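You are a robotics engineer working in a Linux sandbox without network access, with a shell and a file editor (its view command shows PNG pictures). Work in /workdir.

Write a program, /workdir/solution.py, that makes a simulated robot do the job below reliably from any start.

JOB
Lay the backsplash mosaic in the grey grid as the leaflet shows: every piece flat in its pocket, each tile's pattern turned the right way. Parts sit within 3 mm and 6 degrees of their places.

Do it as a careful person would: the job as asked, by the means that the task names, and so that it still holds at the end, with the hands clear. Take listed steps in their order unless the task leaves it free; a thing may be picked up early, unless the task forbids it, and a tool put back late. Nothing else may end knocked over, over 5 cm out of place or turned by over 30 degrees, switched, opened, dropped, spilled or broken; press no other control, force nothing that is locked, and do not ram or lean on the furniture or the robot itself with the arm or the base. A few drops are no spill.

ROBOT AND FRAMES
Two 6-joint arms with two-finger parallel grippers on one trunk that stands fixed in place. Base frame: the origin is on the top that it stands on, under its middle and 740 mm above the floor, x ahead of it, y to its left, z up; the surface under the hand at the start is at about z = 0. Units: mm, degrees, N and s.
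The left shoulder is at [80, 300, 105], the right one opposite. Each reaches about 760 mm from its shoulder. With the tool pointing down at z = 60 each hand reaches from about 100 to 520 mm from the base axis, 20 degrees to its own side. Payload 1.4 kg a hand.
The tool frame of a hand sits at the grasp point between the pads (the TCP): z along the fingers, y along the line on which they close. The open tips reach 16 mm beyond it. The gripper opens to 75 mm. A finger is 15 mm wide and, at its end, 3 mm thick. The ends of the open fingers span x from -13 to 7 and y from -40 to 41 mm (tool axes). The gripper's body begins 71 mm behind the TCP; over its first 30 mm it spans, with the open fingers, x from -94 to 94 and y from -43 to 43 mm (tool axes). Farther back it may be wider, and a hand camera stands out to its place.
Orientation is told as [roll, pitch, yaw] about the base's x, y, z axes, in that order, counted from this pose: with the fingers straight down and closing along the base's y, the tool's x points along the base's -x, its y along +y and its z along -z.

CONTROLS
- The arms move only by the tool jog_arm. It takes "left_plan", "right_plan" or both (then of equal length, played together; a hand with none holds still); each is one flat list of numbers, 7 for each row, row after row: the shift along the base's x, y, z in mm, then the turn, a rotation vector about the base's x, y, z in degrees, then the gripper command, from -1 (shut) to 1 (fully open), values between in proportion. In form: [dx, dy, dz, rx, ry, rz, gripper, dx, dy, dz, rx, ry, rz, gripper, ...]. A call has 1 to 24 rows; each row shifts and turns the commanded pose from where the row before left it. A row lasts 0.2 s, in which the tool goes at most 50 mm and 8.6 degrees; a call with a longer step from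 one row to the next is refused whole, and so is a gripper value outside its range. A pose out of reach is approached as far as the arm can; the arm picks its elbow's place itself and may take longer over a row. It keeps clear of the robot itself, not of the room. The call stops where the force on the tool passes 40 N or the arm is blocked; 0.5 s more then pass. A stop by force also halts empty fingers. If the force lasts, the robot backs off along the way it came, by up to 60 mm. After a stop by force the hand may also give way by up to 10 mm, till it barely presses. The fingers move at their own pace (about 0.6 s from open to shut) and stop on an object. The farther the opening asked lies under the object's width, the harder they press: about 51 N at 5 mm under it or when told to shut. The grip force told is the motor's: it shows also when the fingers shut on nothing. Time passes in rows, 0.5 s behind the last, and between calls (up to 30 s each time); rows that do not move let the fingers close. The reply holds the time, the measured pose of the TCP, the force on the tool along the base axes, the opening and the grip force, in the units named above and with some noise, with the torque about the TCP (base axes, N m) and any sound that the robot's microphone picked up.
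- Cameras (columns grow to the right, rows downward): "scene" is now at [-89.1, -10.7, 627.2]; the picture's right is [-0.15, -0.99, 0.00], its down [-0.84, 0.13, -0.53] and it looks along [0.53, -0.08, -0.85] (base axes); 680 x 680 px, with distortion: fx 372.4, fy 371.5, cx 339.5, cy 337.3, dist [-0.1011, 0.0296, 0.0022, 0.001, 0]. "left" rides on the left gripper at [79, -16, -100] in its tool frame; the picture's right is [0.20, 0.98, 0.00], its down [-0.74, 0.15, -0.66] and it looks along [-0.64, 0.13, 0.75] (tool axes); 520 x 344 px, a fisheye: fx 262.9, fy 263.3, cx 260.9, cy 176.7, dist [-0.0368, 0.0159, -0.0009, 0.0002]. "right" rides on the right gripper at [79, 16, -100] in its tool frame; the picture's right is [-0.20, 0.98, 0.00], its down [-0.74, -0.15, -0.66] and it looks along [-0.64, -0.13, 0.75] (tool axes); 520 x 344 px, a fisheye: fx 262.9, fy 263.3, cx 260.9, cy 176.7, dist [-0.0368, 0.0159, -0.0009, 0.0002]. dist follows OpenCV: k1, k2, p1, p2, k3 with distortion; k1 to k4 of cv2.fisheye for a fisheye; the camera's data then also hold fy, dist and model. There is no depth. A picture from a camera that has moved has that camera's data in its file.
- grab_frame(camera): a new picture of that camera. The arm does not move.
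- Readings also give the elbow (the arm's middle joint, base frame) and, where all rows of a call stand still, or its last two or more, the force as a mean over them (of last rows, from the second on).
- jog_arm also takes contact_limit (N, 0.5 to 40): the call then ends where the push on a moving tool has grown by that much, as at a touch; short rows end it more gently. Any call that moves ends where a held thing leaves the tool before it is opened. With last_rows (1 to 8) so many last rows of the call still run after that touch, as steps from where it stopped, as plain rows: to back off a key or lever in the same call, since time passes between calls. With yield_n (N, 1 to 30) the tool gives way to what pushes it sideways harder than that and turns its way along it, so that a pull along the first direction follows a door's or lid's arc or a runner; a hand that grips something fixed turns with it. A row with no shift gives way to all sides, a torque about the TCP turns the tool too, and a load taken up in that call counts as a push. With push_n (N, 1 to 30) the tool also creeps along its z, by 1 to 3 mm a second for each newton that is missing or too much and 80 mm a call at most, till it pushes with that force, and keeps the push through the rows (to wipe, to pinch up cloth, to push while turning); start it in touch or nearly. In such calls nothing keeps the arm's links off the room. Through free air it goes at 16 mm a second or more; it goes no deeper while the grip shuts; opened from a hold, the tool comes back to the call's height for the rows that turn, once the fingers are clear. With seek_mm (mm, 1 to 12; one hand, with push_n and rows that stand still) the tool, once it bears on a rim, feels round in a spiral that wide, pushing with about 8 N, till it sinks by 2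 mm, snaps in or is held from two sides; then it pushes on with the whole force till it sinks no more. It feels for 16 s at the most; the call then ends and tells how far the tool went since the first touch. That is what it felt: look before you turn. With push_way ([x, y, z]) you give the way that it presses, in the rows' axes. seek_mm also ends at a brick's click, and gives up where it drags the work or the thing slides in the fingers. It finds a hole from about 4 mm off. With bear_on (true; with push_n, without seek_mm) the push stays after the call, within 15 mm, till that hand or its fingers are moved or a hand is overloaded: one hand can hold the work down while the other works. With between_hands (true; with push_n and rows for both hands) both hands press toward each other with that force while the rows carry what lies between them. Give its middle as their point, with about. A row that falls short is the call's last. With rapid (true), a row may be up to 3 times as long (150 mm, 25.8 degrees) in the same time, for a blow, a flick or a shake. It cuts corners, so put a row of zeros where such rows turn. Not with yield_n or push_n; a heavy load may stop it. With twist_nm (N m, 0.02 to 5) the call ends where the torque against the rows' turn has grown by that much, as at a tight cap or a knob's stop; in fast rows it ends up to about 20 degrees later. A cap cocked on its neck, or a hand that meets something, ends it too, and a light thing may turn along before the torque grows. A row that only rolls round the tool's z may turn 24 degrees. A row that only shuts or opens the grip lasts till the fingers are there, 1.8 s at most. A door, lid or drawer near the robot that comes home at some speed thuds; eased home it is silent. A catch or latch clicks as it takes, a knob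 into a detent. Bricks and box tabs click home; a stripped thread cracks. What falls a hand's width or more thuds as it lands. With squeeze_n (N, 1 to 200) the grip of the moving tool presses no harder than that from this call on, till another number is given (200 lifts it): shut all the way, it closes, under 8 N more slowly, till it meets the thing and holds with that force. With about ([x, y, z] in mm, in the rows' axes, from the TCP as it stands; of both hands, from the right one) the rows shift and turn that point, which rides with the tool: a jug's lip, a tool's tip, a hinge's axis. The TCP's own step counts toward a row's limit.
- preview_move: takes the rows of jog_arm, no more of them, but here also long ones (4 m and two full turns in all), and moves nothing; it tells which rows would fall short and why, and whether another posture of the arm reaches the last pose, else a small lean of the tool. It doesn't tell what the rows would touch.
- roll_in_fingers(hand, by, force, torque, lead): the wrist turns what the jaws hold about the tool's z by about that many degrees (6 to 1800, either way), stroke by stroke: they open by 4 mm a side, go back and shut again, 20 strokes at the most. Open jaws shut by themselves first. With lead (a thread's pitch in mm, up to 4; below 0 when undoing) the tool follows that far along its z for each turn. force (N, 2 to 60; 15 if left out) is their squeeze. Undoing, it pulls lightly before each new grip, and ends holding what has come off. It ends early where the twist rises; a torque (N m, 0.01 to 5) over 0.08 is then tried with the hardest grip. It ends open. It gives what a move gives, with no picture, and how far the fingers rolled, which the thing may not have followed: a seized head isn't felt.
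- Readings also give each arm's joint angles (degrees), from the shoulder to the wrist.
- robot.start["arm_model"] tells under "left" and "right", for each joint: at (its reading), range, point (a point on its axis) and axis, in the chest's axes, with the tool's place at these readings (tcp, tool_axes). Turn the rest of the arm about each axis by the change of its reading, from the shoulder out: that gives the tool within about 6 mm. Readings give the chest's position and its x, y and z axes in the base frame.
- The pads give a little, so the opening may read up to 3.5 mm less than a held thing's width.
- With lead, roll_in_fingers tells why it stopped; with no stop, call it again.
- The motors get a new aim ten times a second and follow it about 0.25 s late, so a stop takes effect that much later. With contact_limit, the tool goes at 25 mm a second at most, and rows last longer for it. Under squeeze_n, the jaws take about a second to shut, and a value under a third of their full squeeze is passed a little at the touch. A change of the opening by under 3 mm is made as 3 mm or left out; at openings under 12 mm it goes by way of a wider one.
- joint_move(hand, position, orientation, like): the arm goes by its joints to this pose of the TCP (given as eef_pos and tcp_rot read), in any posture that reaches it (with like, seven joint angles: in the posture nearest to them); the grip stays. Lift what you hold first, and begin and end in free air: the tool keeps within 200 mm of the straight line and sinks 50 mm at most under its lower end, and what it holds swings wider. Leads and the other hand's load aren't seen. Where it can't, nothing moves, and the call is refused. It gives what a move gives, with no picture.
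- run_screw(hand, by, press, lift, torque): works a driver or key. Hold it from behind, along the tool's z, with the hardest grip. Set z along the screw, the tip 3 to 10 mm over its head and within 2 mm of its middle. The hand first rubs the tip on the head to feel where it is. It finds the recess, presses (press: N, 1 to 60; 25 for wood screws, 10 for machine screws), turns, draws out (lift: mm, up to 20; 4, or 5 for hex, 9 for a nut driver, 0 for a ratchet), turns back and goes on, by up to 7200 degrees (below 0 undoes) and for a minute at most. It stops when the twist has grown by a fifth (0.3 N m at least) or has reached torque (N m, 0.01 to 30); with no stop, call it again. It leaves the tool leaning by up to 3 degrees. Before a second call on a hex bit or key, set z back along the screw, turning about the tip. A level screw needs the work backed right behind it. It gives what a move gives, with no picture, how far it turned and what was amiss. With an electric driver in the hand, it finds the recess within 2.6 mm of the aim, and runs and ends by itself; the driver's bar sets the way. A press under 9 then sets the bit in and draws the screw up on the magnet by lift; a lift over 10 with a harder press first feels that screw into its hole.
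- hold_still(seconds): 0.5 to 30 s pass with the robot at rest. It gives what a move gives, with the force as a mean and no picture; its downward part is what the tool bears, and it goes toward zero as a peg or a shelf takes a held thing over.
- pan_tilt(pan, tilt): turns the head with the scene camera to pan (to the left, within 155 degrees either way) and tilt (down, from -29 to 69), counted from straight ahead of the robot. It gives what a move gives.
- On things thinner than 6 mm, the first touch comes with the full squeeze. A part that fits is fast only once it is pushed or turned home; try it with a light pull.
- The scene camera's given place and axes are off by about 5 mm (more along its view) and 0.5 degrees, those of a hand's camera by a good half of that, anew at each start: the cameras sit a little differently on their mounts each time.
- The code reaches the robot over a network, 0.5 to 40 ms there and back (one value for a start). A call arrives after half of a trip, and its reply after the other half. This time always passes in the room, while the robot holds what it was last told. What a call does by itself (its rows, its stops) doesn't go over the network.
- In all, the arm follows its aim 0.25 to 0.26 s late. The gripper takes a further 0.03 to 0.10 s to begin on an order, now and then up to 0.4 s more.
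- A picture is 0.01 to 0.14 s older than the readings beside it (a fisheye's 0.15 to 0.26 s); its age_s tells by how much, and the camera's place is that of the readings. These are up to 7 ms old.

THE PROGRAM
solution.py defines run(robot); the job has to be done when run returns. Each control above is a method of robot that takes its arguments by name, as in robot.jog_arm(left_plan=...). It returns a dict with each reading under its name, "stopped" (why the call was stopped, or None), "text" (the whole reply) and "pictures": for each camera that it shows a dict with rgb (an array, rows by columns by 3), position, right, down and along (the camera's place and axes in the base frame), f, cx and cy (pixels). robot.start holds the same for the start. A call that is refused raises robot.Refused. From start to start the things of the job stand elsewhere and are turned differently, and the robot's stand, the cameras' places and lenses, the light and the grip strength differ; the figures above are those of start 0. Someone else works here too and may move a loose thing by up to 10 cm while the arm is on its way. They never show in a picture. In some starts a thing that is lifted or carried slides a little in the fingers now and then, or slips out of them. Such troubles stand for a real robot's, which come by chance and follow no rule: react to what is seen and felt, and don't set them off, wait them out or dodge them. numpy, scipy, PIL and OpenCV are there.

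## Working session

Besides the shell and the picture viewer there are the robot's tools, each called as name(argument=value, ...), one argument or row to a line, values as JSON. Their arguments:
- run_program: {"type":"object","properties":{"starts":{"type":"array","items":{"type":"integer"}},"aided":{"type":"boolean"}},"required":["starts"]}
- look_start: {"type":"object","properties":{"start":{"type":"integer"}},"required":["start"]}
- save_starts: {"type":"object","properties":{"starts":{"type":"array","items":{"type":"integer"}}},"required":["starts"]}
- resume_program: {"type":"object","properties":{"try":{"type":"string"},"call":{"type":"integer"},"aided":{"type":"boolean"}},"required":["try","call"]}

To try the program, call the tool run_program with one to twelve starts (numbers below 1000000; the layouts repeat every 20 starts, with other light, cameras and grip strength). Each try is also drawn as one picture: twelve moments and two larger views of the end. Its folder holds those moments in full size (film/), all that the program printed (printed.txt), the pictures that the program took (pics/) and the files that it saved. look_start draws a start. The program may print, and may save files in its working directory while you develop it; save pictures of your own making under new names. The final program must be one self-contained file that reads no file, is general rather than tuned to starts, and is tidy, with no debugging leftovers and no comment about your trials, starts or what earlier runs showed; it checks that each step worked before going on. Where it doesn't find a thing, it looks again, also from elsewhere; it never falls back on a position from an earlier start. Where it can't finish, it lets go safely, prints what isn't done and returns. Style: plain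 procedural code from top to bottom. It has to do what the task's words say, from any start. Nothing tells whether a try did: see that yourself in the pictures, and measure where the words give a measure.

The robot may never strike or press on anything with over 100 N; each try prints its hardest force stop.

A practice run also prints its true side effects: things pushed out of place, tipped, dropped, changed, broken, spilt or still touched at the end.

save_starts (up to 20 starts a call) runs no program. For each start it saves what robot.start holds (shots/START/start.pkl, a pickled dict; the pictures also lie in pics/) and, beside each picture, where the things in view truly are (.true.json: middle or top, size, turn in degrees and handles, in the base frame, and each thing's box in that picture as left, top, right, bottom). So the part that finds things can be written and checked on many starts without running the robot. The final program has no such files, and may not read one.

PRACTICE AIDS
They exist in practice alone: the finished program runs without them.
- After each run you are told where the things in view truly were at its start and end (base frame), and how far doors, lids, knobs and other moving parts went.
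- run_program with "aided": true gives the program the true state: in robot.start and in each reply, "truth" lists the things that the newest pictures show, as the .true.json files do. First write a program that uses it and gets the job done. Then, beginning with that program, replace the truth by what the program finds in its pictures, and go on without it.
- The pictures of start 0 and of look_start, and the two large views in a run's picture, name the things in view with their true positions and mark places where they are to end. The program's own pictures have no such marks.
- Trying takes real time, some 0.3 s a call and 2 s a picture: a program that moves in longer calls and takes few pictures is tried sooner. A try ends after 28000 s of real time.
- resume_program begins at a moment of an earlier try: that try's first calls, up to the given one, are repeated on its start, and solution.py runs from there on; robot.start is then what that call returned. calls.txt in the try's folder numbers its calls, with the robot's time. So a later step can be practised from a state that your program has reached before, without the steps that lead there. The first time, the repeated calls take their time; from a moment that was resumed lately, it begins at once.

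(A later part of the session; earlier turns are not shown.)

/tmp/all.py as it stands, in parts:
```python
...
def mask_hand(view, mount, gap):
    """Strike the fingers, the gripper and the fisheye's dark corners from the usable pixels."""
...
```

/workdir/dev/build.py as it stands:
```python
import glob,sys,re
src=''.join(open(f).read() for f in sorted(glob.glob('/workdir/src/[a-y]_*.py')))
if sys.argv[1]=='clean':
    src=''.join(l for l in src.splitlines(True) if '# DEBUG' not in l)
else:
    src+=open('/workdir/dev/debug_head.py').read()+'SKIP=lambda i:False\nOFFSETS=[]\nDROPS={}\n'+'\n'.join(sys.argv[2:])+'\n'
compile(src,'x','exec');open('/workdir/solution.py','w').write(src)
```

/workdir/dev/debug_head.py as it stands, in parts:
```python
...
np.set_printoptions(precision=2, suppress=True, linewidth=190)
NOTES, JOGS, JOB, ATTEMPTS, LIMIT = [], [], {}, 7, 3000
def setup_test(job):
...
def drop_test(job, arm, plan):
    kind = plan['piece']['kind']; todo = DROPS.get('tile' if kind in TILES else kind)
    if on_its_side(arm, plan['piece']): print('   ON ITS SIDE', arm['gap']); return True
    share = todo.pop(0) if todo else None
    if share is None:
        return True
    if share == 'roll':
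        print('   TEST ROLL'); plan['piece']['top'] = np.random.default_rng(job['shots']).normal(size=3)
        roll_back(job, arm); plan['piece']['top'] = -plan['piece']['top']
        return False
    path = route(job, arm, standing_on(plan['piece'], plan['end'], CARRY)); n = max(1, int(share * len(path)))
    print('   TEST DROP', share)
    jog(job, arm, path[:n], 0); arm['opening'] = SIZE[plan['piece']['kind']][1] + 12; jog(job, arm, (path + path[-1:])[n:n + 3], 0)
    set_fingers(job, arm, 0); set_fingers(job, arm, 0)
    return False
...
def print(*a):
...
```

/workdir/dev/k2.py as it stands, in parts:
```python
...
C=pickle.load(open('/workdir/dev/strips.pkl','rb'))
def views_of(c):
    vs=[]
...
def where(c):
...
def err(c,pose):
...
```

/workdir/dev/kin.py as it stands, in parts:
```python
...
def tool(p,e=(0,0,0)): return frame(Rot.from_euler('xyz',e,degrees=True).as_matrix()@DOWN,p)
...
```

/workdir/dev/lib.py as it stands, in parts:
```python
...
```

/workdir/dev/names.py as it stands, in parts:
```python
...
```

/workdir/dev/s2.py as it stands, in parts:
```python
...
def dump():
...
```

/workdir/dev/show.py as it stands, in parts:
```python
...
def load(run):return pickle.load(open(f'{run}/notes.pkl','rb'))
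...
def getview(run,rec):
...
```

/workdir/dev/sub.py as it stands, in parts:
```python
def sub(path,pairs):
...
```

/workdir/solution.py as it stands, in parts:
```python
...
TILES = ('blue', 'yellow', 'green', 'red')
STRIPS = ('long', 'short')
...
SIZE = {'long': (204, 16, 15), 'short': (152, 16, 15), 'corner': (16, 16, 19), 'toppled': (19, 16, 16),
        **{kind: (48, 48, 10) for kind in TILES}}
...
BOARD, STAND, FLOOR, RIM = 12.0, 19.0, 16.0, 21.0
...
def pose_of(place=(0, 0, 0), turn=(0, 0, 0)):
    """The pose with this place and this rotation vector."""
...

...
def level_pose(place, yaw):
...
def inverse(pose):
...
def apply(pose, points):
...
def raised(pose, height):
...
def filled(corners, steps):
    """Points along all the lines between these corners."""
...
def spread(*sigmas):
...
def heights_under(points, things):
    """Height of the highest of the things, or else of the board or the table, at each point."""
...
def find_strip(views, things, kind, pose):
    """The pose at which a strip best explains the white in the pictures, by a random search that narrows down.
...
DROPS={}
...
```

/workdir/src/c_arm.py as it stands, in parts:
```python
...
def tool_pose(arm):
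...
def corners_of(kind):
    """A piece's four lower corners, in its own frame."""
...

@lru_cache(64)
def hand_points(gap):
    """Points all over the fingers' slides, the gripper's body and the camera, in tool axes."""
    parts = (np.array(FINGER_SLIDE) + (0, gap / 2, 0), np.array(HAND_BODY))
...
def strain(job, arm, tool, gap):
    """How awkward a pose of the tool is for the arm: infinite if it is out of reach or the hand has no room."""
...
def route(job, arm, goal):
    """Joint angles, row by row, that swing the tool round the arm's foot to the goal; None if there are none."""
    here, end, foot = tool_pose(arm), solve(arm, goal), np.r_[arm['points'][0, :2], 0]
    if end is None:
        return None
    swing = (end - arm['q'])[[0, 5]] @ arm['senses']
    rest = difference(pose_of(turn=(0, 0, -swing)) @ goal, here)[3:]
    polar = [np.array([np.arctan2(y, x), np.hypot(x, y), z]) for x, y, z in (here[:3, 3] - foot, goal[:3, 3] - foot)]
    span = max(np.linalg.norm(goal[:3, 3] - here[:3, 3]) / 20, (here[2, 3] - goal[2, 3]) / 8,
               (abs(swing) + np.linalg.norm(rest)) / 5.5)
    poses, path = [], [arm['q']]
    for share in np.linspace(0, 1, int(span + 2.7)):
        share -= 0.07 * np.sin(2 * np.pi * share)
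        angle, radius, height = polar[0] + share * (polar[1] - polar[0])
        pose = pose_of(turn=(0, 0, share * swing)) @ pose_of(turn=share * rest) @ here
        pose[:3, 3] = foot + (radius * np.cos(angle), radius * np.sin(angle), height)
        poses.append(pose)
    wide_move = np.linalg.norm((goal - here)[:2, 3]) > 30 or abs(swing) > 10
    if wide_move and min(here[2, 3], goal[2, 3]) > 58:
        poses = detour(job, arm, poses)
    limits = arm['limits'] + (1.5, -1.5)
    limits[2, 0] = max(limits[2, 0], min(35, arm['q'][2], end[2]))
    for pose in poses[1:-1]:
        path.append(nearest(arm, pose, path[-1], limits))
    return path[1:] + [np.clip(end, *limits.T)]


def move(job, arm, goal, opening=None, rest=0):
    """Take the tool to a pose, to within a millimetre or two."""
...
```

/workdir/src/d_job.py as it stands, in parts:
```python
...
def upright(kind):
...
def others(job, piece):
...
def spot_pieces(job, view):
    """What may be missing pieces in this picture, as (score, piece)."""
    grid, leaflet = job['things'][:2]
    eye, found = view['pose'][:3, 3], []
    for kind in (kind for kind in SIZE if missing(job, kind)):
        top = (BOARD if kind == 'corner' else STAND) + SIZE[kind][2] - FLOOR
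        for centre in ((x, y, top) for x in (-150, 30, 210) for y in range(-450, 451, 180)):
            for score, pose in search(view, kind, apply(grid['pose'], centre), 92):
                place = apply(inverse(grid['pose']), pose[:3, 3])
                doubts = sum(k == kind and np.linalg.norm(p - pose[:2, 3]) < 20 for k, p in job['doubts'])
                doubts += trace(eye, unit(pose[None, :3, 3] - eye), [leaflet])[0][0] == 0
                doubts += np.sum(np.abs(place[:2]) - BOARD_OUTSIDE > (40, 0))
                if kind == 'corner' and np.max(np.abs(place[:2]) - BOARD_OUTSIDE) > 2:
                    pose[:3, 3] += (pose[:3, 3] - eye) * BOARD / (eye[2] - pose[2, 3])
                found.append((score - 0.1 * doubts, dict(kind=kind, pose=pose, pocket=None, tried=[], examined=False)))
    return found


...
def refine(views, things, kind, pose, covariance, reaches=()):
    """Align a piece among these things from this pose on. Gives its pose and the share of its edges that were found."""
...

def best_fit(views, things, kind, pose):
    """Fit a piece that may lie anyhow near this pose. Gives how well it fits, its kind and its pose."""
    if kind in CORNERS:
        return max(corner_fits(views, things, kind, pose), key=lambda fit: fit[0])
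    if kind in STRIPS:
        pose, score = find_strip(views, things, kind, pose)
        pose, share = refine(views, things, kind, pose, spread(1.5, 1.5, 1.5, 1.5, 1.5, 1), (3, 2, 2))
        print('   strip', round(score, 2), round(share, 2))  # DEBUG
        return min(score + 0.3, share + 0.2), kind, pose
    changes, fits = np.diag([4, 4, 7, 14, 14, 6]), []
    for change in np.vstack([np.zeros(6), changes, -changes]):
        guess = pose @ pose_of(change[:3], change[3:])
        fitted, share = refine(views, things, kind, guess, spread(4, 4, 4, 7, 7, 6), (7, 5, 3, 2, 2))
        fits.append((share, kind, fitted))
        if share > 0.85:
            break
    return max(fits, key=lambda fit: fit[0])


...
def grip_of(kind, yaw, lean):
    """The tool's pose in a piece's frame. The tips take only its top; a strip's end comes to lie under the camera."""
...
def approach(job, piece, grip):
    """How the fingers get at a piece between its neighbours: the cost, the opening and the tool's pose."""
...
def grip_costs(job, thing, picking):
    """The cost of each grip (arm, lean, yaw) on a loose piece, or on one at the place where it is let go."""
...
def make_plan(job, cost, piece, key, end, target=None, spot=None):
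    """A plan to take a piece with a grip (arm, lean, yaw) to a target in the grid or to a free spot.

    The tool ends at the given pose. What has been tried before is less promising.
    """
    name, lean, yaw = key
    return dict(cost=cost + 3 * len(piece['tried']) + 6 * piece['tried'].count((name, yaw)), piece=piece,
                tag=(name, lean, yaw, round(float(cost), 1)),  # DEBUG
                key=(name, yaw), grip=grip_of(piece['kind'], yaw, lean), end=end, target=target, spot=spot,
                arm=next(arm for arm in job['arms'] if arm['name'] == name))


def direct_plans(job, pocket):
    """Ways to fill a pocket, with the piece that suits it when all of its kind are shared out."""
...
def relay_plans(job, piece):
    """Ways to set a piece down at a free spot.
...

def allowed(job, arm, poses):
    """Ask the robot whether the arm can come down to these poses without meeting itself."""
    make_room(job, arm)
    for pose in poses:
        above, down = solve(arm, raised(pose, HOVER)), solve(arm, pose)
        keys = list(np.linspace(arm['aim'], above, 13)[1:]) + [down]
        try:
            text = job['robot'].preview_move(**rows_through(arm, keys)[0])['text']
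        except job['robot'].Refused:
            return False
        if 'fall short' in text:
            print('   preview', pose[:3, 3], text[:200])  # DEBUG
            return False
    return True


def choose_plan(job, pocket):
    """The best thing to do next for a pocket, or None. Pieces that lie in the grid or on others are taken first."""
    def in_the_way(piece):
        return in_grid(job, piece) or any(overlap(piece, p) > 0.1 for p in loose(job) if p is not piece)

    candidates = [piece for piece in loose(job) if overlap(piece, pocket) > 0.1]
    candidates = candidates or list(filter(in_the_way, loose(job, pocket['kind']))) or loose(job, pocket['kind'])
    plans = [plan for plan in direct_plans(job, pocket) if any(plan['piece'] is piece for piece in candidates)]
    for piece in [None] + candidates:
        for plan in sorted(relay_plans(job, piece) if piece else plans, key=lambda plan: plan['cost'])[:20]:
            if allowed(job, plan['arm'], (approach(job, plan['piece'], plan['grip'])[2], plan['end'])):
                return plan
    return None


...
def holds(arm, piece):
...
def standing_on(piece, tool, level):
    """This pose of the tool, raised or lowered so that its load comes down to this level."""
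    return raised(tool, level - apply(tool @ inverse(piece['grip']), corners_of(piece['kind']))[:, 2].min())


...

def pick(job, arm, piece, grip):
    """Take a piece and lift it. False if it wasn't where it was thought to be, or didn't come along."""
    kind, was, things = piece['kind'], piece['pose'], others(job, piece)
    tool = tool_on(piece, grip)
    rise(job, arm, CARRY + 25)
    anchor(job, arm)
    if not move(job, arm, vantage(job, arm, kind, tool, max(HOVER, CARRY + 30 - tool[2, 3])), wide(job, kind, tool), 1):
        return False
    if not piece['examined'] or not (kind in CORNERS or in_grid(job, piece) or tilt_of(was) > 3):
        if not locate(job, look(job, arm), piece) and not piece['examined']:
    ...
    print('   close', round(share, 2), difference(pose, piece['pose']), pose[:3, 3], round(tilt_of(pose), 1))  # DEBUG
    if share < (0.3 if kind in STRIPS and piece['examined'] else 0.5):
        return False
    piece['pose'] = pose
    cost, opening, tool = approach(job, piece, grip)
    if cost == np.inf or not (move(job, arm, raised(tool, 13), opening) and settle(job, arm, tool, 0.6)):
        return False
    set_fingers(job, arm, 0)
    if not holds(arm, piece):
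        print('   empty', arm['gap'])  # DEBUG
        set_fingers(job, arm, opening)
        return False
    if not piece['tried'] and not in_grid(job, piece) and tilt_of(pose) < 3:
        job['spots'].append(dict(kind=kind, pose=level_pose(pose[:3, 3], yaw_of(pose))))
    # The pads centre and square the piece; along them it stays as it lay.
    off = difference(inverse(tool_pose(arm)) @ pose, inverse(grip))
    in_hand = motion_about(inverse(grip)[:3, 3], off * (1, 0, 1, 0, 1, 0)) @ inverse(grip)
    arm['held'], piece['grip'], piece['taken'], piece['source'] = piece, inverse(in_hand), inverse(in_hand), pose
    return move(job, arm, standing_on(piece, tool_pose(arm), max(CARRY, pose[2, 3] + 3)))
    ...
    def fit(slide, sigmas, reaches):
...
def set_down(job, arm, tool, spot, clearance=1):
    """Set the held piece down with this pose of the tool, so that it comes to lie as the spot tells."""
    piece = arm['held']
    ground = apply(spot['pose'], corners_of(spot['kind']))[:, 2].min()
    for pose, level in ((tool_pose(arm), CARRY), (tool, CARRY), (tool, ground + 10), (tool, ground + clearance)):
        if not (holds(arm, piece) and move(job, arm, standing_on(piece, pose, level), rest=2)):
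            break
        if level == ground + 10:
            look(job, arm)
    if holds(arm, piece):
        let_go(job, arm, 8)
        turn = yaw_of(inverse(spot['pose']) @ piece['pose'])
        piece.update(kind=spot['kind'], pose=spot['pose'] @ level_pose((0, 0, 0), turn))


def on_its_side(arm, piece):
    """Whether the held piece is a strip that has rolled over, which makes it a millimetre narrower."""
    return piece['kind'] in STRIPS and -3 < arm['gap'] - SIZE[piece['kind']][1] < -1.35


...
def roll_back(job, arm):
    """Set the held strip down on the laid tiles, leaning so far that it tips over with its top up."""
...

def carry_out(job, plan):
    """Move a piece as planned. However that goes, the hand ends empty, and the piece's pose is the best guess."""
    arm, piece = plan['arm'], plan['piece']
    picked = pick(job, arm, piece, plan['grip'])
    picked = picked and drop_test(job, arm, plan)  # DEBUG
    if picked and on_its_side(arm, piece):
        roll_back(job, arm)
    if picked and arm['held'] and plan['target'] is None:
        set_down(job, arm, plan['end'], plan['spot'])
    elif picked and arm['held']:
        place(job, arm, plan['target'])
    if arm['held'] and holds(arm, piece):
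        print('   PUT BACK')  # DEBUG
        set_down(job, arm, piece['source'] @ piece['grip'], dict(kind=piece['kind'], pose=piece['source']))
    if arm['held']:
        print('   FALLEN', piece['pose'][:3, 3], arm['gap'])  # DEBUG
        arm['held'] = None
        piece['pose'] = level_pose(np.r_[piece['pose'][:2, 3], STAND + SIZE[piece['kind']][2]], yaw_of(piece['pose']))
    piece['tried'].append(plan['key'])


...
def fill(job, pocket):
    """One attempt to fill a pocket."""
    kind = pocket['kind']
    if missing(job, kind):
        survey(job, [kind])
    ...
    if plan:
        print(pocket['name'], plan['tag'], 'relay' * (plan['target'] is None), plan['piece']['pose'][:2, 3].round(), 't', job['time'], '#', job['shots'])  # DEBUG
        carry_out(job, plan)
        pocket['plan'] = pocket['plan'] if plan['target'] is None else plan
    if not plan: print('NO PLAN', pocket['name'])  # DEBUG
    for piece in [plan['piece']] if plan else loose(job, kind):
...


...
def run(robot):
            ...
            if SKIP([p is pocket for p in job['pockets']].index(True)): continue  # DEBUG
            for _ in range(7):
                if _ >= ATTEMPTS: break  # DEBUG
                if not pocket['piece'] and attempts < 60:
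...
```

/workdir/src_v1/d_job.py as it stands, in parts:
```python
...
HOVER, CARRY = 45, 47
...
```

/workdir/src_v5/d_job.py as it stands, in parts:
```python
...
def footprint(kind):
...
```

```bash
cd /workdir; for s in 99 101; do awk '/^long piece at \(-88, 0\) \(.right/{f=1} /^corner/{f=0} f' runs/025_start$s/log.txt | grep -v "settle\|  #" | cut -c1-230 | head -14; done; for s in 95 96 97 98 104 107; do echo == $s; grep "ROLL\|SIDE\|STOP\|NO PLAN\|PUT" -A1 /tmp/025_start$s.txt | grep -v "^--\|^short\|^long" | cut -c1-75; done
```

```text
long piece at (-88, 0) ('right', 7, 0, 4.7)  [ 241. -173.] t 1528.8 # 216
   close 0.76 [ 0.79 -0.46  0.   -0.    0.    0.03] [ 241.58 -173.1    41.9 ] 1.1
   ON ITS SIDE 14.2
   preview [ 202.44 -181.26   45.32] right hand would fall short: row 13 (row 13: the arm would meet the robot's body; short by 26.0 mm and 0.0 degrees; no clear posture reaches the last pose from here; it does with the tool turne
   hand True 0.97 [-0.11  0.16 -0.61 -0.09 -0.9   0.34] gap 14.2
   hand False 0.95 [ 0.25  0.   -0.18 -0.04 -0.41  0.01] gap 14.2
   hand False 0.81 [ 0.23 -0.01 -0.13 -0.04 -0.34  0.03] gap 14.2
   servo [0.57 0.13] [0.58 0.26] [5.59 5.55 5.88 5.83] 5
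   strip 0.89 0.69
   examine long 0.89 [-0.1  -0.87  0.55  0.51  2.62  0.66] [ 198.91 -173.68   31.55] 2.7 [221, 222, 223] [True, True, True]
   TRUTH long border strip [197.0, -166.0, 24.0] 90.0 90 [16.0, 32.0]
   SEAT long 0.89 [-0.73  0.8 ] [-0.76 -0.03  1.16  1.89]
   examine corner 1.11 [ 1.57  3.78 -1.85 -0.01  0.05 10.85] [396.19 167.79  29.15] 0.0 [224, 225, 226, 227, 228] [True, False, False, False, False]
   TRUTH corner tile [397.0, 175.0, 22.0] 40.0 0 [12.0, 31.0]
long piece at (-88, 0) ('right', 7, 0, 4.7)  [ 242. -167.] t 1249.6 # 182
   close 0.7 [ 0.97 -0.21 -0.    0.    0.01 -0.12] [ 242.51 -167.42   41.84] 4.0
   ON ITS SIDE 14.3
   preview [ 205.56 -175.14   44.11] right hand would fall short: row 13 (row 13: the arm would meet the robot's body; short by 32.0 mm and 0.0 degrees; no clear posture reaches the last pose from here; it does with the tool turne
   hand True 0.98 [0.9  0.18 0.36 0.11 0.4  0.15] gap 14.3
   hand False 1.0 [-0.22  0.01  0.27  0.06  0.5   0.07] gap 14.3
   hand False 0.98 [-0.18  0.02  0.28  0.04  0.47  0.01] gap 14.3
   servo [-0.39  0.36] [0.42 0.67] [5.37 5.4  4.99 5.01] 5.6
   strip 0.89 0.76
   examine long 0.96 [-0.36  0.29  1.31 -0.1   3.62  0.25] [ 202.69 -168.46   32.31] 3.6 [187, 188, 189] [True, True, True]
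   TRUTH long border strip [197.0, -165.0, 24.0] 90.0 90 [16.0, 32.0]
   SEAT long 0.81 [0.26 1.31] [1.03 2.04 0.64 1.65]
   examine corner 1.16 [  0.93   1.84  -0.83   0.02   0.   -24.35] [408.7  173.04  30.17] 0.0 [190, 191, 192, 193, 194] [False, False, True, False, False]
   TRUTH corner tile [402.0, 178.0, 22.0] -23.0 0 [12.0, 31.0]
== 95
   TEST ROLL
   ROLL 0.6 [ 338.88 -107.59   41.  ] -90 [ 0.87  0.01 -0.5 ] 1.0 [-0.  1. 
   TRUTH short [353.0, -116.0, 34.0] -89.0 0 [26.0, 41.0]
   STOP stopped in row 5 (right hand): the held thing left the tool; the co
   FALLEN [ 339.72 -222.32   61.99] 0.0
   TEST ROLL
   ROLL 0.7 [ 383.88 -107.33   41.  ] 0 [ 0.12 -0.86 -0.5 ] -1.0 [-0.  1. -
   TRUTH long [382.0, -114.0, 38.0] -2.0 90 [26.0, 50.0]
   ON ITS SIDE 14.3
   ROLL 0.9 [ 383.88 -107.33   41.  ] 0 [-0.    0.87 -0.5 ] 1.0 [0.03 1.   
   TRUTH long [379.0, -113.0, 37.0] 5.0 2 [26.0, 48.0]
== 96
   STOP stopped in row 8 (right hand): the held thing left the tool; the co
   FALLEN [ 407.87 -203.15   57.1 ] 0.0
   TEST ROLL
   ROLL 0.5 [ 382.58 -115.88   41.  ] 0 [-0.01 -0.87 -0.5 ] -1.0 [0. 1. 0.]
   TRUTH short [380.0, -113.0, 34.0] 0.0 90 [26.0, 42.0]
   ON ITS SIDE 14.0
   ROLL 0.7 [ 382.58 -115.88   41.  ] 0 [ 0.    0.87 -0.5 ] 1.0 [-0.01  1. 
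   TRUTH short [380.0, -116.0, 34.0] 5.0 0 [26.0, 41.0]
   ON ITS SIDE 14.2
   ROLL 0.8 [ 382.58 -115.88   41.  ] 180 [-0.    0.87 -0.5 ] -1.0 [-0.01 -
   TRUTH long [380.0, -103.0, 34.0] 11.0 90 [26.0, 42.0]
   ON ITS SIDE 14.2
   ROLL 0.8 [ 382.58 -115.88   41.  ] 180 [-0.    0.87 -0.5 ] -1.0 [ 0.19 -
   TRUTH long [381.0, -115.0, 34.0] 3.0 180 [26.0, 41.0]
   TEST ROLL
   ROLL 0.6 [ 382.58 -115.88   41.  ] 0 [-0.   -0.87 -0.5 ] -1.0 [0. 1. 0.]
   TRUTH long [383.0, -116.0, 38.0] -3.0 90 [26.0, 50.0]
   ON ITS SIDE 14.2
   ROLL 0.8 [ 382.58 -115.88   41.  ] 0 [ 0.    0.87 -0.5 ] 1.0 [0.05 1.   
   TRUTH long [380.0, -115.0, 37.0] 9.0 2 [26.0, 48.0]
== 97
   ON ITS SIDE 14.1
   ROLL 0.7 [ 384.95 -121.7    41.  ] -90 [ 0.87  0.   -0.5 ] 1.0 [ 0.1   0
   TRUTH short [380.0, -115.0, 34.0] -89.0 180 [26.0, 41.0]
   TEST ROLL
   ROLL 8.9 [ 384.95 -121.7    41.  ] 90 [ 0.87  0.   -0.5 ] -1.0 [-0.  1. 
   TRUTH short [380.0, -116.0, 34.0] 89.0 90 [26.0, 42.0]
   ON ITS SIDE 14.1
   ROLL 4.1 [ 294.95 -121.88   41.  ] 0 [-0.    0.87 -0.5 ] 1.0 [-1.    0.0
   TRUTH short [289.0, -110.0, 34.0] 1.0 0 [26.0, 41.0]
   ON ITS SIDE 14.4
   ROLL 12.5 [ 384.95 -121.7    41.  ] 90 [ 0.87 -0.   -0.5 ] -1.0 [-0.51  
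   TRUTH long [387.0, -115.0, 36.0] 89.0 45 [26.0, 47.0]
   TEST ROLL
   ROLL 12.3 [ 384.95 -121.7    41.  ] 90 [ 0.87  0.   -0.5 ] -1.0 [-1.    
   TRUTH long [383.0, -115.0, 34.0] 89.0 90 [26.0, 42.0]
   ON ITS SIDE 14.1
   ROLL 0.9 [ 384.95 -121.7    41.  ] -180 [ 0.38 -0.8  -0.46] 1.0 [-0.99  
   TRUTH long [373.0, -115.0, 34.0] 179.0 0 [26.0, 41.0]
== 98
   TEST ROLL
   ROLL 0.7 [ 377.83 -117.34   41.  ] -90 [ 0.87  0.   -0.5 ] 1.0 [-0.  1. 
   TRUTH short [397.0, -116.0, 34.0] -89.0 0 [26.0, 41.0]
   TEST ROLL
   ROLL 0.9 [ 377.83 -117.34   41.  ] 0 [ 0.    0.87 -0.5 ] 1.0 [ 0.  1. -0
   TRUTH long [383.0, -117.0, 34.0] 6.0 90 [26.0, 42.0]
   ON ITS SIDE 14.3
   ROLL 15.5 [ 332.83 -117.32   41.  ] 90 [ 0.87 -0.   -0.5 ] -1.0 [-0.1   
   TRUTH long [333.0, -113.0, 34.0] 89.0 0 [26.0, 41.0]
== 104
   STOP stopped in row 10 (right hand): the held thing left the tool; the c
   FALLEN [ 335.07 -266.32   57.46] 0.0
   STOP stopped in row 3 (right hand): the held thing left the tool; the co
   FALLEN [ 178.74 -440.31   58.11] 37.0
   TEST ROLL
   ROLL 0.5 [ 328.41 -170.3    41.  ] 0 [ 0.   -0.87 -0.5 ] -1.0 [-0.  1.  
   TRUTH short [331.0, -162.0, 34.0] 0.0 90 [26.0, 42.0]
   ON ITS SIDE 14.2
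   ROLL 0.9 [ 328.41 -170.3    41.  ] 0 [-0.    0.87 -0.5 ] 1.0 [-0.02  1. 
   TRUTH short [331.0, -165.0, 34.0] 3.0 0 [26.0, 41.0]
   TEST ROLL
   ROLL 1.1 [ 328.41 -170.3    41.  ] 0 [-0.01  0.87 -0.5 ] 1.0 [-0.  1. -0
   TRUTH long [332.0, -159.0, 34.0] 4.0 90 [26.0, 42.0]
   ON ITS SIDE 14.2
   ROLL 31.1 [ 328.41 -170.3    41.  ] 0 [-0.    0.87 -0.5 ] -1.0 [-0.09  1
   TRUTH long [328.0, -160.0, 34.0] 0.0 180 [26.0, 41.0]
== 107
   TEST ROLL
   ROLL 0.7 [ 324.55 -112.88   41.  ] -90 [ 0.87  0.01 -0.5 ] 1.0 [0. 1. 0.
   TRUTH short [328.0, -118.0, 34.0] -88.0 90 [26.0, 42.0]
   ON ITS SIDE 14.1
   ROLL 9.3 [ 234.55 -112.9    41.  ] -180 [-0.    0.87 -0.5 ] -1.0 [ 1.   
   TRUTH short [245.0, -117.0, 34.0] -174.0 0 [26.0, 41.0]
   TEST ROLL
   ROLL 15.0 [ 324.55 -112.88   41.  ] 90 [ 0.87 -0.   -0.5 ] -1.0 [0. 1. 0
   TRUTH long [330.0, -115.0, 34.0] 89.0 90 [26.0, 42.0]
   ON ITS SIDE 14.1
   ROLL 13.8 [ 234.55 -112.9    41.  ] 0 [-0.    0.87 -0.5 ] 1.0 [-1.    0.
   TRUTH long [253.0, -112.0, 34.0] 5.0 0 [26.0, 41.0]
```

```bash
cd /workdir; for s in 96 97; do echo == $s; grep -B7 -A3 "ON ITS SIDE" /tmp/025_start$s.txt | grep -A9 "TEST DROP" | cut -c1-100; done; grep -h "FALLEN" -B3 -A6 runs/02[12]_start*/log.txt | grep "FALLEN\|TRUTH.*strip" | grep -B1 strip | cut -c1-100
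```

```text
== 96
   TEST DROP 0.18894623468629224
   FALLEN [ 396.33 -438.96   61.62] 0.0
   TRUTH long [361.0, -489.0, 20.0] 0.0 90 [12.0, 28.0]
   TRUTH long [361.0, -489.0, 20.0] 0.0 90 [12.0, 28.0]
long (88, 0) ('right', 0, 180, 6.4)  [ 363. -489.] t 1147.2 # 172
   ON ITS SIDE 14.2
   ROLL 0.8 [ 382.58 -115.88   41.  ] 180 [-0.    0.87 -0.5 ] -1.0 [-0.01 -1.    0.07]
   TRUTH long [380.0, -103.0, 34.0] 11.0 90 [26.0, 42.0]
long (88, 0) ('right', 0, 180, 6.6)  [ 383. -105.] t 1189.2 # 177
   ON ITS SIDE 14.2
== 97
   TEST DROP 0.15962089057336348
   FALLEN [357.49 153.11  62.36] 0.0
   TRUTH short [344.0, 195.0, 20.0] -6.0 90 [12.0, 28.0]
   TRUTH short [344.0, 195.0, 20.0] -6.0 90 [12.0, 28.0]
short (0, 114) ('left', 0, 0, 4.8)  [347. 187.] t 785.0 # 120
   ON ITS SIDE 14.1
   ROLL 0.7 [ 384.95 -121.7    41.  ] -90 [ 0.87  0.   -0.5 ] 1.0 [ 0.1   0.99 -0.06]
   TRUTH short [380.0, -115.0, 34.0] -89.0 180 [26.0, 41.0]
short (0, 114) ('right', 0, 180, 4.8)  [ 384. -122.] t 845.4 # 125
   TRUTH short [336.0, -1.0, 24.0] 180.0 180 [16.0, 31.0]
--
   TEST DROP 0.47817439234680426
   FALLEN [ 450.98 -278.35   63.03] 0.0
   TRUTH long [427.0, -380.0, 26.0] 31.0 93 [10.0, 42.0]
   TRUTH long [427.0, -380.0, 26.0] 31.0 93 [10.0, 42.0]
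long (88, 0) ('right', 0, 0, 6.2)  [ 433. -387.] t 1055.8 # 160
   ON ITS SIDE 14.4
   ROLL 12.5 [ 384.95 -121.7    41.  ] 90 [ 0.87 -0.   -0.5 ] -1.0 [-0.51  0.86  0.04]
   TRUTH long [387.0, -115.0, 36.0] 89.0 45 [26.0, 47.0]
long (88, 0) ('right', 0, 0, 6.2)  [ 390. -130.] t 1097.7 # 165
--
   FALLEN [ 372.09 -390.05   61.17] 0.0
   TRUTH long border strip [342.0, -418.0, 20.0] 12.0 0 [12.0, 27.0]
--
   FALLEN [ 373.48 -380.09   59.44] 0.0
   TRUTH long border strip [363.0, -471.0, 20.0] 25.0 90 [12.0, 28.0]
```

```bash
cd /workdir; cp -r src src_v11; cat > /tmp/e.py <<'E'
import sys;sys.path.insert(0,'dev')
from sub import sub
s=open('src/d_job.py').read()
a=s.index("def on_its_side(arm, piece):");b=s.index("def carry_out(job, plan):")
s=s[:a]+'''def roll_over(job, arm, plan):
    """Set the held strip down on its edge, and draw the lower finger out from under it as it tips over."""
    piece = arm['held']
    set_down(job, arm, plan['end'], plan['spot'], -1)
    if not arm['held']:
        # Should it fall back on its side, its top faces the way the fingers point.
        piece.update(rolled=False, top=plan['end'][:3, 2])
        move(job, arm, tool_pose(arm) @ pose_of((0, 0, -25)), rest=1)


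'''+s[b:]
open('src/d_job.py','w').write(s)
sub('src/d_job.py',[
("""                found.append((score - 0.1 * doubts, dict(kind=kind, pose=pose, pocket=None, tried=[], examined=False)))
""","""                piece = dict(kind=kind, pose=pose, pocket=None, tried=[], examined=False, rolled=False, top=np.zeros(3))
                found.append((score - 0.1 * doubts, piece))
"""),
("""        pose, score = find_strip(views, things, kind, pose)
        pose, share = refine(views, things, kind, pose, spread(1.5, 1.5, 1.5, 1.5, 1.5, 1), (3, 2, 2))
        print('   strip', round(score, 2), round(share, 2))  # DEBUG
        return min(score + 0.3, share + 0.2), kind, pose
""","""        pose, score = find_strip(views, things, kind, pose)
        share, pose = max(strip_fits(views, things, kind, pose), key=lambda fit: fit[0])
        print('   strip', round(score, 2), round(share, 2))  # DEBUG
        return min(score + 0.3, share + 0.2), kind, pose
"""),
("""def best_fit(views, things, kind, pose):
""",'''def strip_fits(views, things, kind, pose):
    """Fits of a strip that lies flat or tilted to a side. The latter are marked down."""
    for roll in (0, -14, 14):
        guess, axes = pose @ pose_of(turn=(roll, 0, 0)), np.kron(np.eye(2), pose[:3, :3])
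        covariance = axes @ spread(1.5, 1.5, 1.5, 6 if roll else 1.5, 1.5, 1) @ axes.T
        fitted, share = refine(views, things, kind, guess, covariance, (3, 2, 2))
        yield share - 0.1 * (roll != 0), fitted


def best_fit(views, things, kind, pose):
'''),
("""def allowed(job, arm, poses):
""",'''def roll_plans(job, piece):
    """Ways to set a strip that lies on its side down on the laid tiles, leaning so far that it tips upright."""
    kind, level, plans = piece['kind'], FLOOR + SIZE[TILES[0]][2], []
    picks, side = grip_costs(job, piece, True), np.sign(piece['top'] @ piece['pose'][:3, 1])
    # These places keep the strip's edge out of the joints between the tiles.
    for x, y, yaw in [*product((-52, 0, 52), (-26, 26), (0, 180)), *product((-52, 0, 52), (0,), (90, 270))]:
        pose = job['things'][0]['pose'] @ level_pose((x, y, level + SIZE[kind][2] - FLOOR), yaw)
        if heights_under(apply(pose, filled(corners_of(kind), 24)), others(job, piece)).max() > level + 1:
            continue
        for key, way in product((key for key in picks if abs(key[1]) < 20), (-1, 1)):
            grip = grip_of(kind, key[2], key[1])
            end = standing_on(dict(piece, grip=grip), pose @ pose_of(turn=(60 * way, 0, 0)) @ grip, level)
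            plan = make_plan(job, picks[key] + 30 * (way == -side), piece, key, end, spot=dict(kind=kind, pose=pose))
            for height in (0, HOVER):
                plan['cost'] += strain(job, plan['arm'], raised(end, height), SIZE[kind][1] + 8)
            plans += [dict(plan, rolls=True)] if plan['cost'] < 120 else []
    return plans


def allowed(job, arm, poses):
'''),
("""                key=(name, yaw), grip=grip_of(piece['kind'], yaw, lean), end=end, target=target, spot=spot,
""","""                key=(name, yaw), grip=grip_of(piece['kind'], yaw, lean), end=end, target=target, spot=spot, rolls=False,
"""),
("""    plans = [plan for plan in direct_plans(job, pocket) if any(plan['piece'] is piece for piece in candidates)]
    for piece in [None] + candidates:
        for plan in sorted(relay_plans(job, piece) if piece else plans, key=lambda plan: plan['cost'])[:20]:
            if allowed(job, plan['arm'], (approach(job, plan['piece'], plan['grip'])[2], plan['end'])):
                return plan
    return None
""","""    for plans in plans_by_rank(job, pocket, candidates):
        for plan in sorted(plans, key=lambda plan: plan['cost'])[:20]:
            if allowed(job, plan['arm'], (approach(job, plan['piece'], plan['grip'])[2], plan['end'])):
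                return plan
    return None
"""),
("""def choose_plan(job, pocket):
""",'''def plans_by_rank(job, pocket, candidates):
    """Lists of plans for these pieces: to right a rolled strip, to fill the pocket, and to set a piece down anew."""
    for piece in candidates:
        if piece['rolled']:
            yield roll_plans(job, piece)
    yield [plan for plan in direct_plans(job, pocket) if any(plan['piece'] is piece for piece in candidates)]
    for piece in candidates:
        yield relay_plans(job, piece)


def choose_plan(job, pocket):
'''),
("""def pick(job, arm, piece, grip):
""",'''def notice_roll(job, arm, piece):
    """Whether the strip between the fingers turns out to lie on its side, which makes it a millimetre narrower.

    Its top then most likely faces away from the higher ground that it rolled off.
    """
    if piece['rolled'] or piece['kind'] not in STRIPS or not -3 < arm['gap'] - SIZE[piece['kind']][1] < -1.35:
        return False
    stands = [dict(spot, pose=raised(spot['pose'], -SIZE[spot['kind']][2])) for spot in job['spots']]
    beside = [apply(piece['pose'], footprint(piece['kind']) + (0, 20 * side, 0)) for side in (-1, 1)]
    right, left = (heights_under(points, others(job, piece) + stands).mean() for points in beside)
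    piece.update(rolled=True, top=5 * piece['top'] + (right - left) * piece['pose'][:3, 1])
    print('   ON ITS SIDE', arm['gap'], piece['top'])  # DEBUG
    return True


def pick(job, arm, piece, grip):
'''),
("""    if not holds(arm, piece):
        print('   empty', arm['gap'])  # DEBUG
""","""    if not holds(arm, piece) or notice_roll(job, arm, piece):
        print('   empty', arm['gap'])  # DEBUG
"""),
("""    for pose, level in ((tool_pose(arm), CARRY), (tool, CARRY), (tool, ground + 10), (tool, ground + clearance)):
""","""    for pose, level in ((tool_pose(arm), CARRY + 10), (tool, CARRY + 10), (tool, ground + 10), (tool, ground + clearance)):
""".replace("""    for pose, level in ((tool_pose(arm), CARRY + 10), (tool, CARRY + 10), (tool, ground + 10), (tool, ground + clearance)):
""","""    levels = (CARRY + 10, CARRY + 10, ground + 10, ground + clearance)
    for pose, level in zip((tool_pose(arm), tool, tool, tool), levels):
""")),
("""    if picked and on_its_side(arm, piece):
        roll_back(job, arm)
    if picked and arm['held'] and plan['target'] is None:
        set_down(job, arm, plan['end'], plan['spot'])
    elif picked and arm['held']:
""","""    if picked and plan['rolls']:
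        roll_over(job, arm, plan)
    elif picked and plan['spot']:
        set_down(job, arm, plan['end'], plan['spot'])
    elif picked:
"""),
("""        print(pocket['name'], plan['tag'], 'relay' * (plan['target'] is None), plan""","""        print(pocket['name'], plan['tag'], 'relay' * (plan['target'] is None), 'ROLL %.0f' % plan['cost'] * plan['rolls'], plan"""),
("""        pocket['plan'] = pocket['plan'] if plan['target'] is None else plan
""","""        pocket['plan'] = pocket['plan'] if plan['spot'] else plan
"""),
("""            for _ in range(7):
                if _ >=""","""            for _ in range(9):
                if _ >="""),
])
sub('src/c_arm.py',[
("""    wide_move = np.linalg.norm((goal - here)[:2, 3]) > 30 or abs(swing) > 10
""","""    if arm['held']:
        # A long piece would dip while the hand both swings and leans.
        lows = [lowest(arm['held'], pose) for pose in poses]
        poses = [raised(pose, max(0, min(lows[0], lows[-1]) - low)) for pose, low in zip(poses, lows)]
    wide_move = np.linalg.norm((goal - here)[:2, 3]) > 30 or abs(swing) > 10
"""),
("""@lru_cache(64)
def hand_points(gap):
""",'''def lowest(piece, tool):
    """The height of a held piece's lowest corner at this pose of the tool."""
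    return apply(tool @ inverse(piece['grip']), corners_of(piece['kind']))[:, 2].min()


@lru_cache(64)
def hand_points(gap):
''')])
sub('src/d_job.py',[("""    return raised(tool, level - apply(tool @ inverse(piece['grip']), corners_of(piece['kind']))[:, 2].min())
""","""    return raised(tool, level - lowest(piece, tool))
""")])
sub('dev/debug_head.py',[("""    if on_its_side(arm, plan['piece']): print('   ON ITS SIDE', arm['gap']); return True
""","""    if plan['piece']['rolled']: return True
"""),
("""        roll_back(job, arm); plan['piece']['top'] = -plan['piece']['top']
        return False
""","""        piece = plan['piece']; piece['pose'] = piece['source']
        for p in sorted(roll_plans(job, piece), key=lambda p: p['cost']):
            if p['arm'] is arm and np.allclose(p['grip'], plan['grip']) and allowed(job, arm, [p['end']]):
                roll_over(job, arm, p); piece['top'] = -piece['top']
                return False
        print('   no test roll'); piece['top'] = np.zeros(3)
        return True
"""),("[], [], {}, 7, 3000","[], [], {}, 9, 3500")])
E
python3 /tmp/e.py && python3 dev/build.py clean && python3 dev/names.py | tail -2; awk 'length>120{print FILENAME":"FNR": "length}' solution.py
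cat > dev/k11.py <<'E'
from k4 import *
part=int(sys.argv[1]);R={}
for i,c in enumerate(C):
    if i%2!=part or where(c) in('none','far'):continue
    vs=views_of(c);pose,score=find_strip(vs,c['things'],c['kind'],c['start'])
    R[i]=(score,list(strip_fits(vs,c['things'],c['kind'],pose)))
pickle.dump(R,open('/tmp/q%d.pkl'%part,'wb'))
E
(OMP_NUM_THREADS=1 python3 dev/k11.py 0 & OMP_NUM_THREADS=1 python3 dev/k11.py 1; wait); python3 - <<'E'
import sys;sys.path.insert(0,'dev')
from k4 import *
R={}
for p in (0,1):R.update(pickle.load(open('/tmp/q%d.pkl'%p,'rb')))
roll=lambda p:round(float(np.degrees(np.arcsin(p[2,1]))),1)
n=0
for i,(score,f) in sorted(R.items()):
    c=C[i];t=c['truth'];b=max(f,key=lambda x:x[0])
    if b is not f[0] or min(t['tilt']%90,90-t['tilt']%90)>4 and where(c)=='pocket':print(i,where(c),'tilt',t['tilt'],[(round(float(s),2),roll(p)) for s,p in f],err(c,b[1]).round(1))
print(len(R))
E
```

```text
undefined set()
unused {'run'}
123 board tilt 90 [(0.72, 4.2), (0.74, -13.2), (0.64, 7.6)] [ 0.9 -0.7  0.2  0.1]
129 mosaic tilt 90 [(0.63, 0.7), (0.74, -11.8), (0.58, 14.6)] [-0.2 -0.2  0.  -0.1]
136 pocket tilt 0 [(0.86, 0.4), (0.88, -2.7), (0.81, 1.4)] [ 0.9 -0.3 -0.6 -0.2]
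137 mosaic tilt 90 [(0.69, 3.4), (0.73, -9.6), (0.74, 7.9)] [-1.3  0.1 -0.6  0.4]
142 mosaic tilt 90 [(0.73, -2.4), (0.62, -10.5), (0.76, 13.0)] [ 0.1  0.7 -0.3 -0.2]
154 pocket tilt 90 [(0.61, -0.2), (0.74, -11.1), (0.66, 9.5)] [-1.2 -0.2 -0.7 -0.3]
165 board tilt 90 [(0.67, 1.6), (0.65, -12.1), (0.72, 10.2)] [ 0.5  0.2 -0.7  0.4]
190 mosaic tilt 90 [(0.77, 4.1), (0.8, -12.5), (0.67, 6.6)] [-0.5 -1.  -0.7 -0.2]
224 mosaic tilt 1 [(0.64, -0.6), (0.67, -10.4), (0.49, 3.0)] [ 2.  -0.8 -0.8 -0.1]
233 mosaic tilt 2 [(0.48, 0.4), (0.48, -21.7), (0.56, 13.0)] [-11.1   0.   -0.5   1. ]
241 mosaic tilt 90 [(0.65, -2.0), (0.63, -10.6), (0.69, 9.7)] [ 1.4  0.6 -0.5 -0.6]
260 mosaic tilt 90 [(0.75, 0.9), (0.65, 0.9), (0.84, 11.6)] [-1.2  0.6 -0.9 -0. ]
271 mosaic tilt 90 [(0.72, -2.6), (0.65, -8.5), (0.76, 7.2)] [ 1.3 -0.1 -0.1 -0.2]
314 mosaic tilt 90 [(0.69, 0.5), (0.63, -8.8), (0.81, 9.3)] [-0.8  0.  -0.7  0.3]
304
```

```bash
cd /workdir; cat > dev/k12.py <<'E'
import sys;sys.path.insert(0,'dev')
from show import *
run=sys.argv[1];N=load(run);A={r['view']['number']:r['arm'] for r in N if r['tag']=='grid'}
for n in map(int,sys.argv[2:]):
    r=[r for r in N if r['tag'] in STRIPS and r['view']['number']==n and len(r['views'])>1][0];vs=[]
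    for v in r['views']:
        v=getview(run,dict(view=v));mask_hand(v,A[v['number']]['mount'],A[v['number']]['gap']);vs.append(v)
    pose,score=find_strip(vs,r['things'],r['tag'],r['start'])
    print(n,score,[(round(float(s),2),np.degrees(np.arcsin(p[2,1])).round(1),p[:3,3].round(1)) for s,p in strip_fits(vs,r['things'],r['tag'],pose)])
E
OMP_NUM_THREADS=1 python3 dev/k12.py runs/025_start99 310 214 221
```

```text
310 1.1078739450808068 [(0.69, np.float64(2.7), array([286. , -57.8,  32.7])), (0.78, np.float64(13.5), array([286. , -58.5,  32.6])), (0.88, np.float64(19.6), array([285.9, -58.8,  32.4]))]
214 0.6052374403330679 [(0.53, np.float64(0.4), array([ 240.8, -172.6,   41.8])), (0.47, np.float64(4.2), array([ 241. , -172.8,   41.6])), (0.51, np.float64(19.5), array([ 241.5, -174. ,   42.5]))]
221 0.8880125011063141 [(0.7, np.float64(2.6), array([ 198.9, -173.7,   31.5])), (0.81, np.float64(-11.0), array([ 198.2, -173.7,   30.7])), (0.67, np.float64(9.0), array([ 198.8, -172.5,   32.8]))]
```

```bash
cd /workdir; python3 - <<'E'
import glob,re,collections
C=collections.Counter();n=0
for f in sorted(glob.glob('runs/02[1235]_start*/log.txt')):
    L=open(f).read().splitlines();n+=1;cur=None;test=False;tries=collections.Counter();ev=[]
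    for l in L:
        m=re.match(r'(\w+) piece at (\(.*?\)) \(',l)
        if m:cur=m.group(1);test=False;tries[m.group(1)+m.group(2)]+=1;name=m.group(1)+m.group(2)
        if 'TEST' in l:test=True;tries[name]=-99
        if 'FALLEN' in l and not test:C[cur]+=1;ev.append('slip '+name)
        if 'PUT BACK' in l and not test:ev.append('putback '+name)
        if 'rubbed' in l:ev.append('rub '+name)
        m=re.match(r'\s+locate (\w+) ([\d.]+) ([\d.]+) \[\s*(\S+)\s+(\S+)',l)
        if m and float(m.group(3))>0.8 and max(abs(float(m.group(4))),abs(float(m.group(5))))>25:ev.append('moved %s %s %s'%(m.group(1),m.group(4),m.group(5)))
    print(f[5:17],{k:v for k,v in tries.items() if v>1},ev)
print(n,C)
E
```

```text
021_start44/ {'yellow(-52, 26)': 3, 'long(88, 0)': 2, 'long(-88, 0)': 2} ['moved long 39.21 -1.72']
021_start45/ {'yellow(-52, -26)': 2} []
021_start46/ {'long(88, 0)': 2} ['slip long(88, 0)']
021_start47/ {} []
021_start48/ {} []
021_start51/ {'blue(52, 78)': 3, 'yellow(-52, -26)': 2, 'long(88, 0)': 2, 'long(-88, 0)': 2} ['moved long 42.69 -2.17']
021_start52/ {} []
021_start54/ {} []
022_start60/ {'corner(-88, -114)': 3} []
022_start61/ {'blue(52, -78)': 3, 'short(0, 114)': 2, 'long(88, 0)': 2} ['slip blue(52, -78)', 'rub blue(-52, -78)', 'moved short 40.02 -24.23', 'moved long 40.69 -1.47']
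022_start62/ {'yellow(-52, 26)': 2} []
022_start63/ {'green(0, 78)': 2, 'corner(-88, -114)': 4} ['slip green(0, 78)']
022_start69/ {} []
022_start70/ {'short(0, -114)': 2, 'long(-88, 0)': 2, 'corner(-88, -114)': 3} ['moved short -87.48 -41.83']
022_start73/ {'red(0, -26)': 2, 'blue(-52, 78)': 2, 'blue(-52, -78)': 2} ['slip red(0, -26)', 'slip blue(-52, 78)', 'slip blue(-52, -78)']
022_start75/ {'blue(52, -78)': 2, 'long(-88, 0)': 2} ['slip blue(52, -78)', 'putback long(-88, 0)']
022_start76/ {'short(0, -114)': 2, 'long(88, 0)': 2} ['moved short -78. -52.46', 'slip long(88, 0)']
022_start77/ {'green(0, -78)': 2} ['slip green(0, -78)']
022_start78/ {'corner(-88, -114)': 3} []
022_start79/ {'long(88, 0)': 2} ['slip long(88, 0)']
023_start80/ {} ['moved long -43.83 -46.93']
023_start81/ {'corner(-88, -114)': 3} ['moved short -84. 51.74', 'moved short -84.27 41.43', 'moved long 61.54 15.85']
023_start82/ {} ['slip short(0, -114)']
023_start83/ {'corner(-88, 114)': 3, 'corner(-88, -114)': 2} []
023_start84/ {} ['slip short(0, -114)']
023_start85/ {} []
023_start86/ {} []
023_start87/ {'yellow(-52, 26)': 2, 'long(-88, 0)': 3} ['moved short -54.59 -2.43', 'putback long(88, 0)', 'slip long(88, 0)']
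023_start88/ {'blue(52, -78)': 2} ['moved long -47.11 2.53', 'moved long -78.08 0.82']
023_start89/ {} ['moved long -10.29 -41.49', 'moved long -18.22 -59.73', 'moved short -35.94 35.09', 'moved short -8.79 35.34', 'putback long(-88, 0)']
025_start101 {} []
025_start104 {'yellow(-52, 26)': 2, 'yellow(-52, -26)': 2} ['slip yellow(-52, 26)', 'slip yellow(-52, -26)']
025_start107 {'corner(-88, -114)': 2} ['moved long -30.64 15.27', 'moved long -35.45 12.58']
025_start95/ {'corner(-88, -114)': 4} ['slip short(0, -114)']
025_start96/ {'green(0, 78)': 2} ['slip green(0, 78)']
025_start97/ {} []
025_start98/ {'corner(-88, -114)': 3} []
025_start99/ {'yellow(52, -26)': 2, 'yellow(-52, -26)': 2} ['slip yellow(52, -26)', 'moved short -78.01 49.59', 'moved short 8.06 94.27']
38 Counter({'long': 4, 'blue': 4, 'green': 3, 'short': 3, 'yellow': 3, 'red': 1})
```

```bash
cd /workdir; cat > dev/stress2.txt <<'E'
def setup_test(job):
    r = np.random.default_rng(int(abs(job['things'][0]['pose'][0, 3]) * 1000))
    s = lambda: float(r.uniform(0.05, 0.95))
    DROPS.update(tile=[None] * r.integers(5) + [s()] + [None] * r.integers(1, 6) + [s()], short=[[None, 'roll'], [s(), None, s()]][r.integers(2)], long=[[s(), None, 'roll'], [s(), None, s()]][r.integers(2)])
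    print('DROPS', DROPS)
E
python3 dev/build.py debug "$(cat dev/stress2.txt)"
```

```text
(no output)
```

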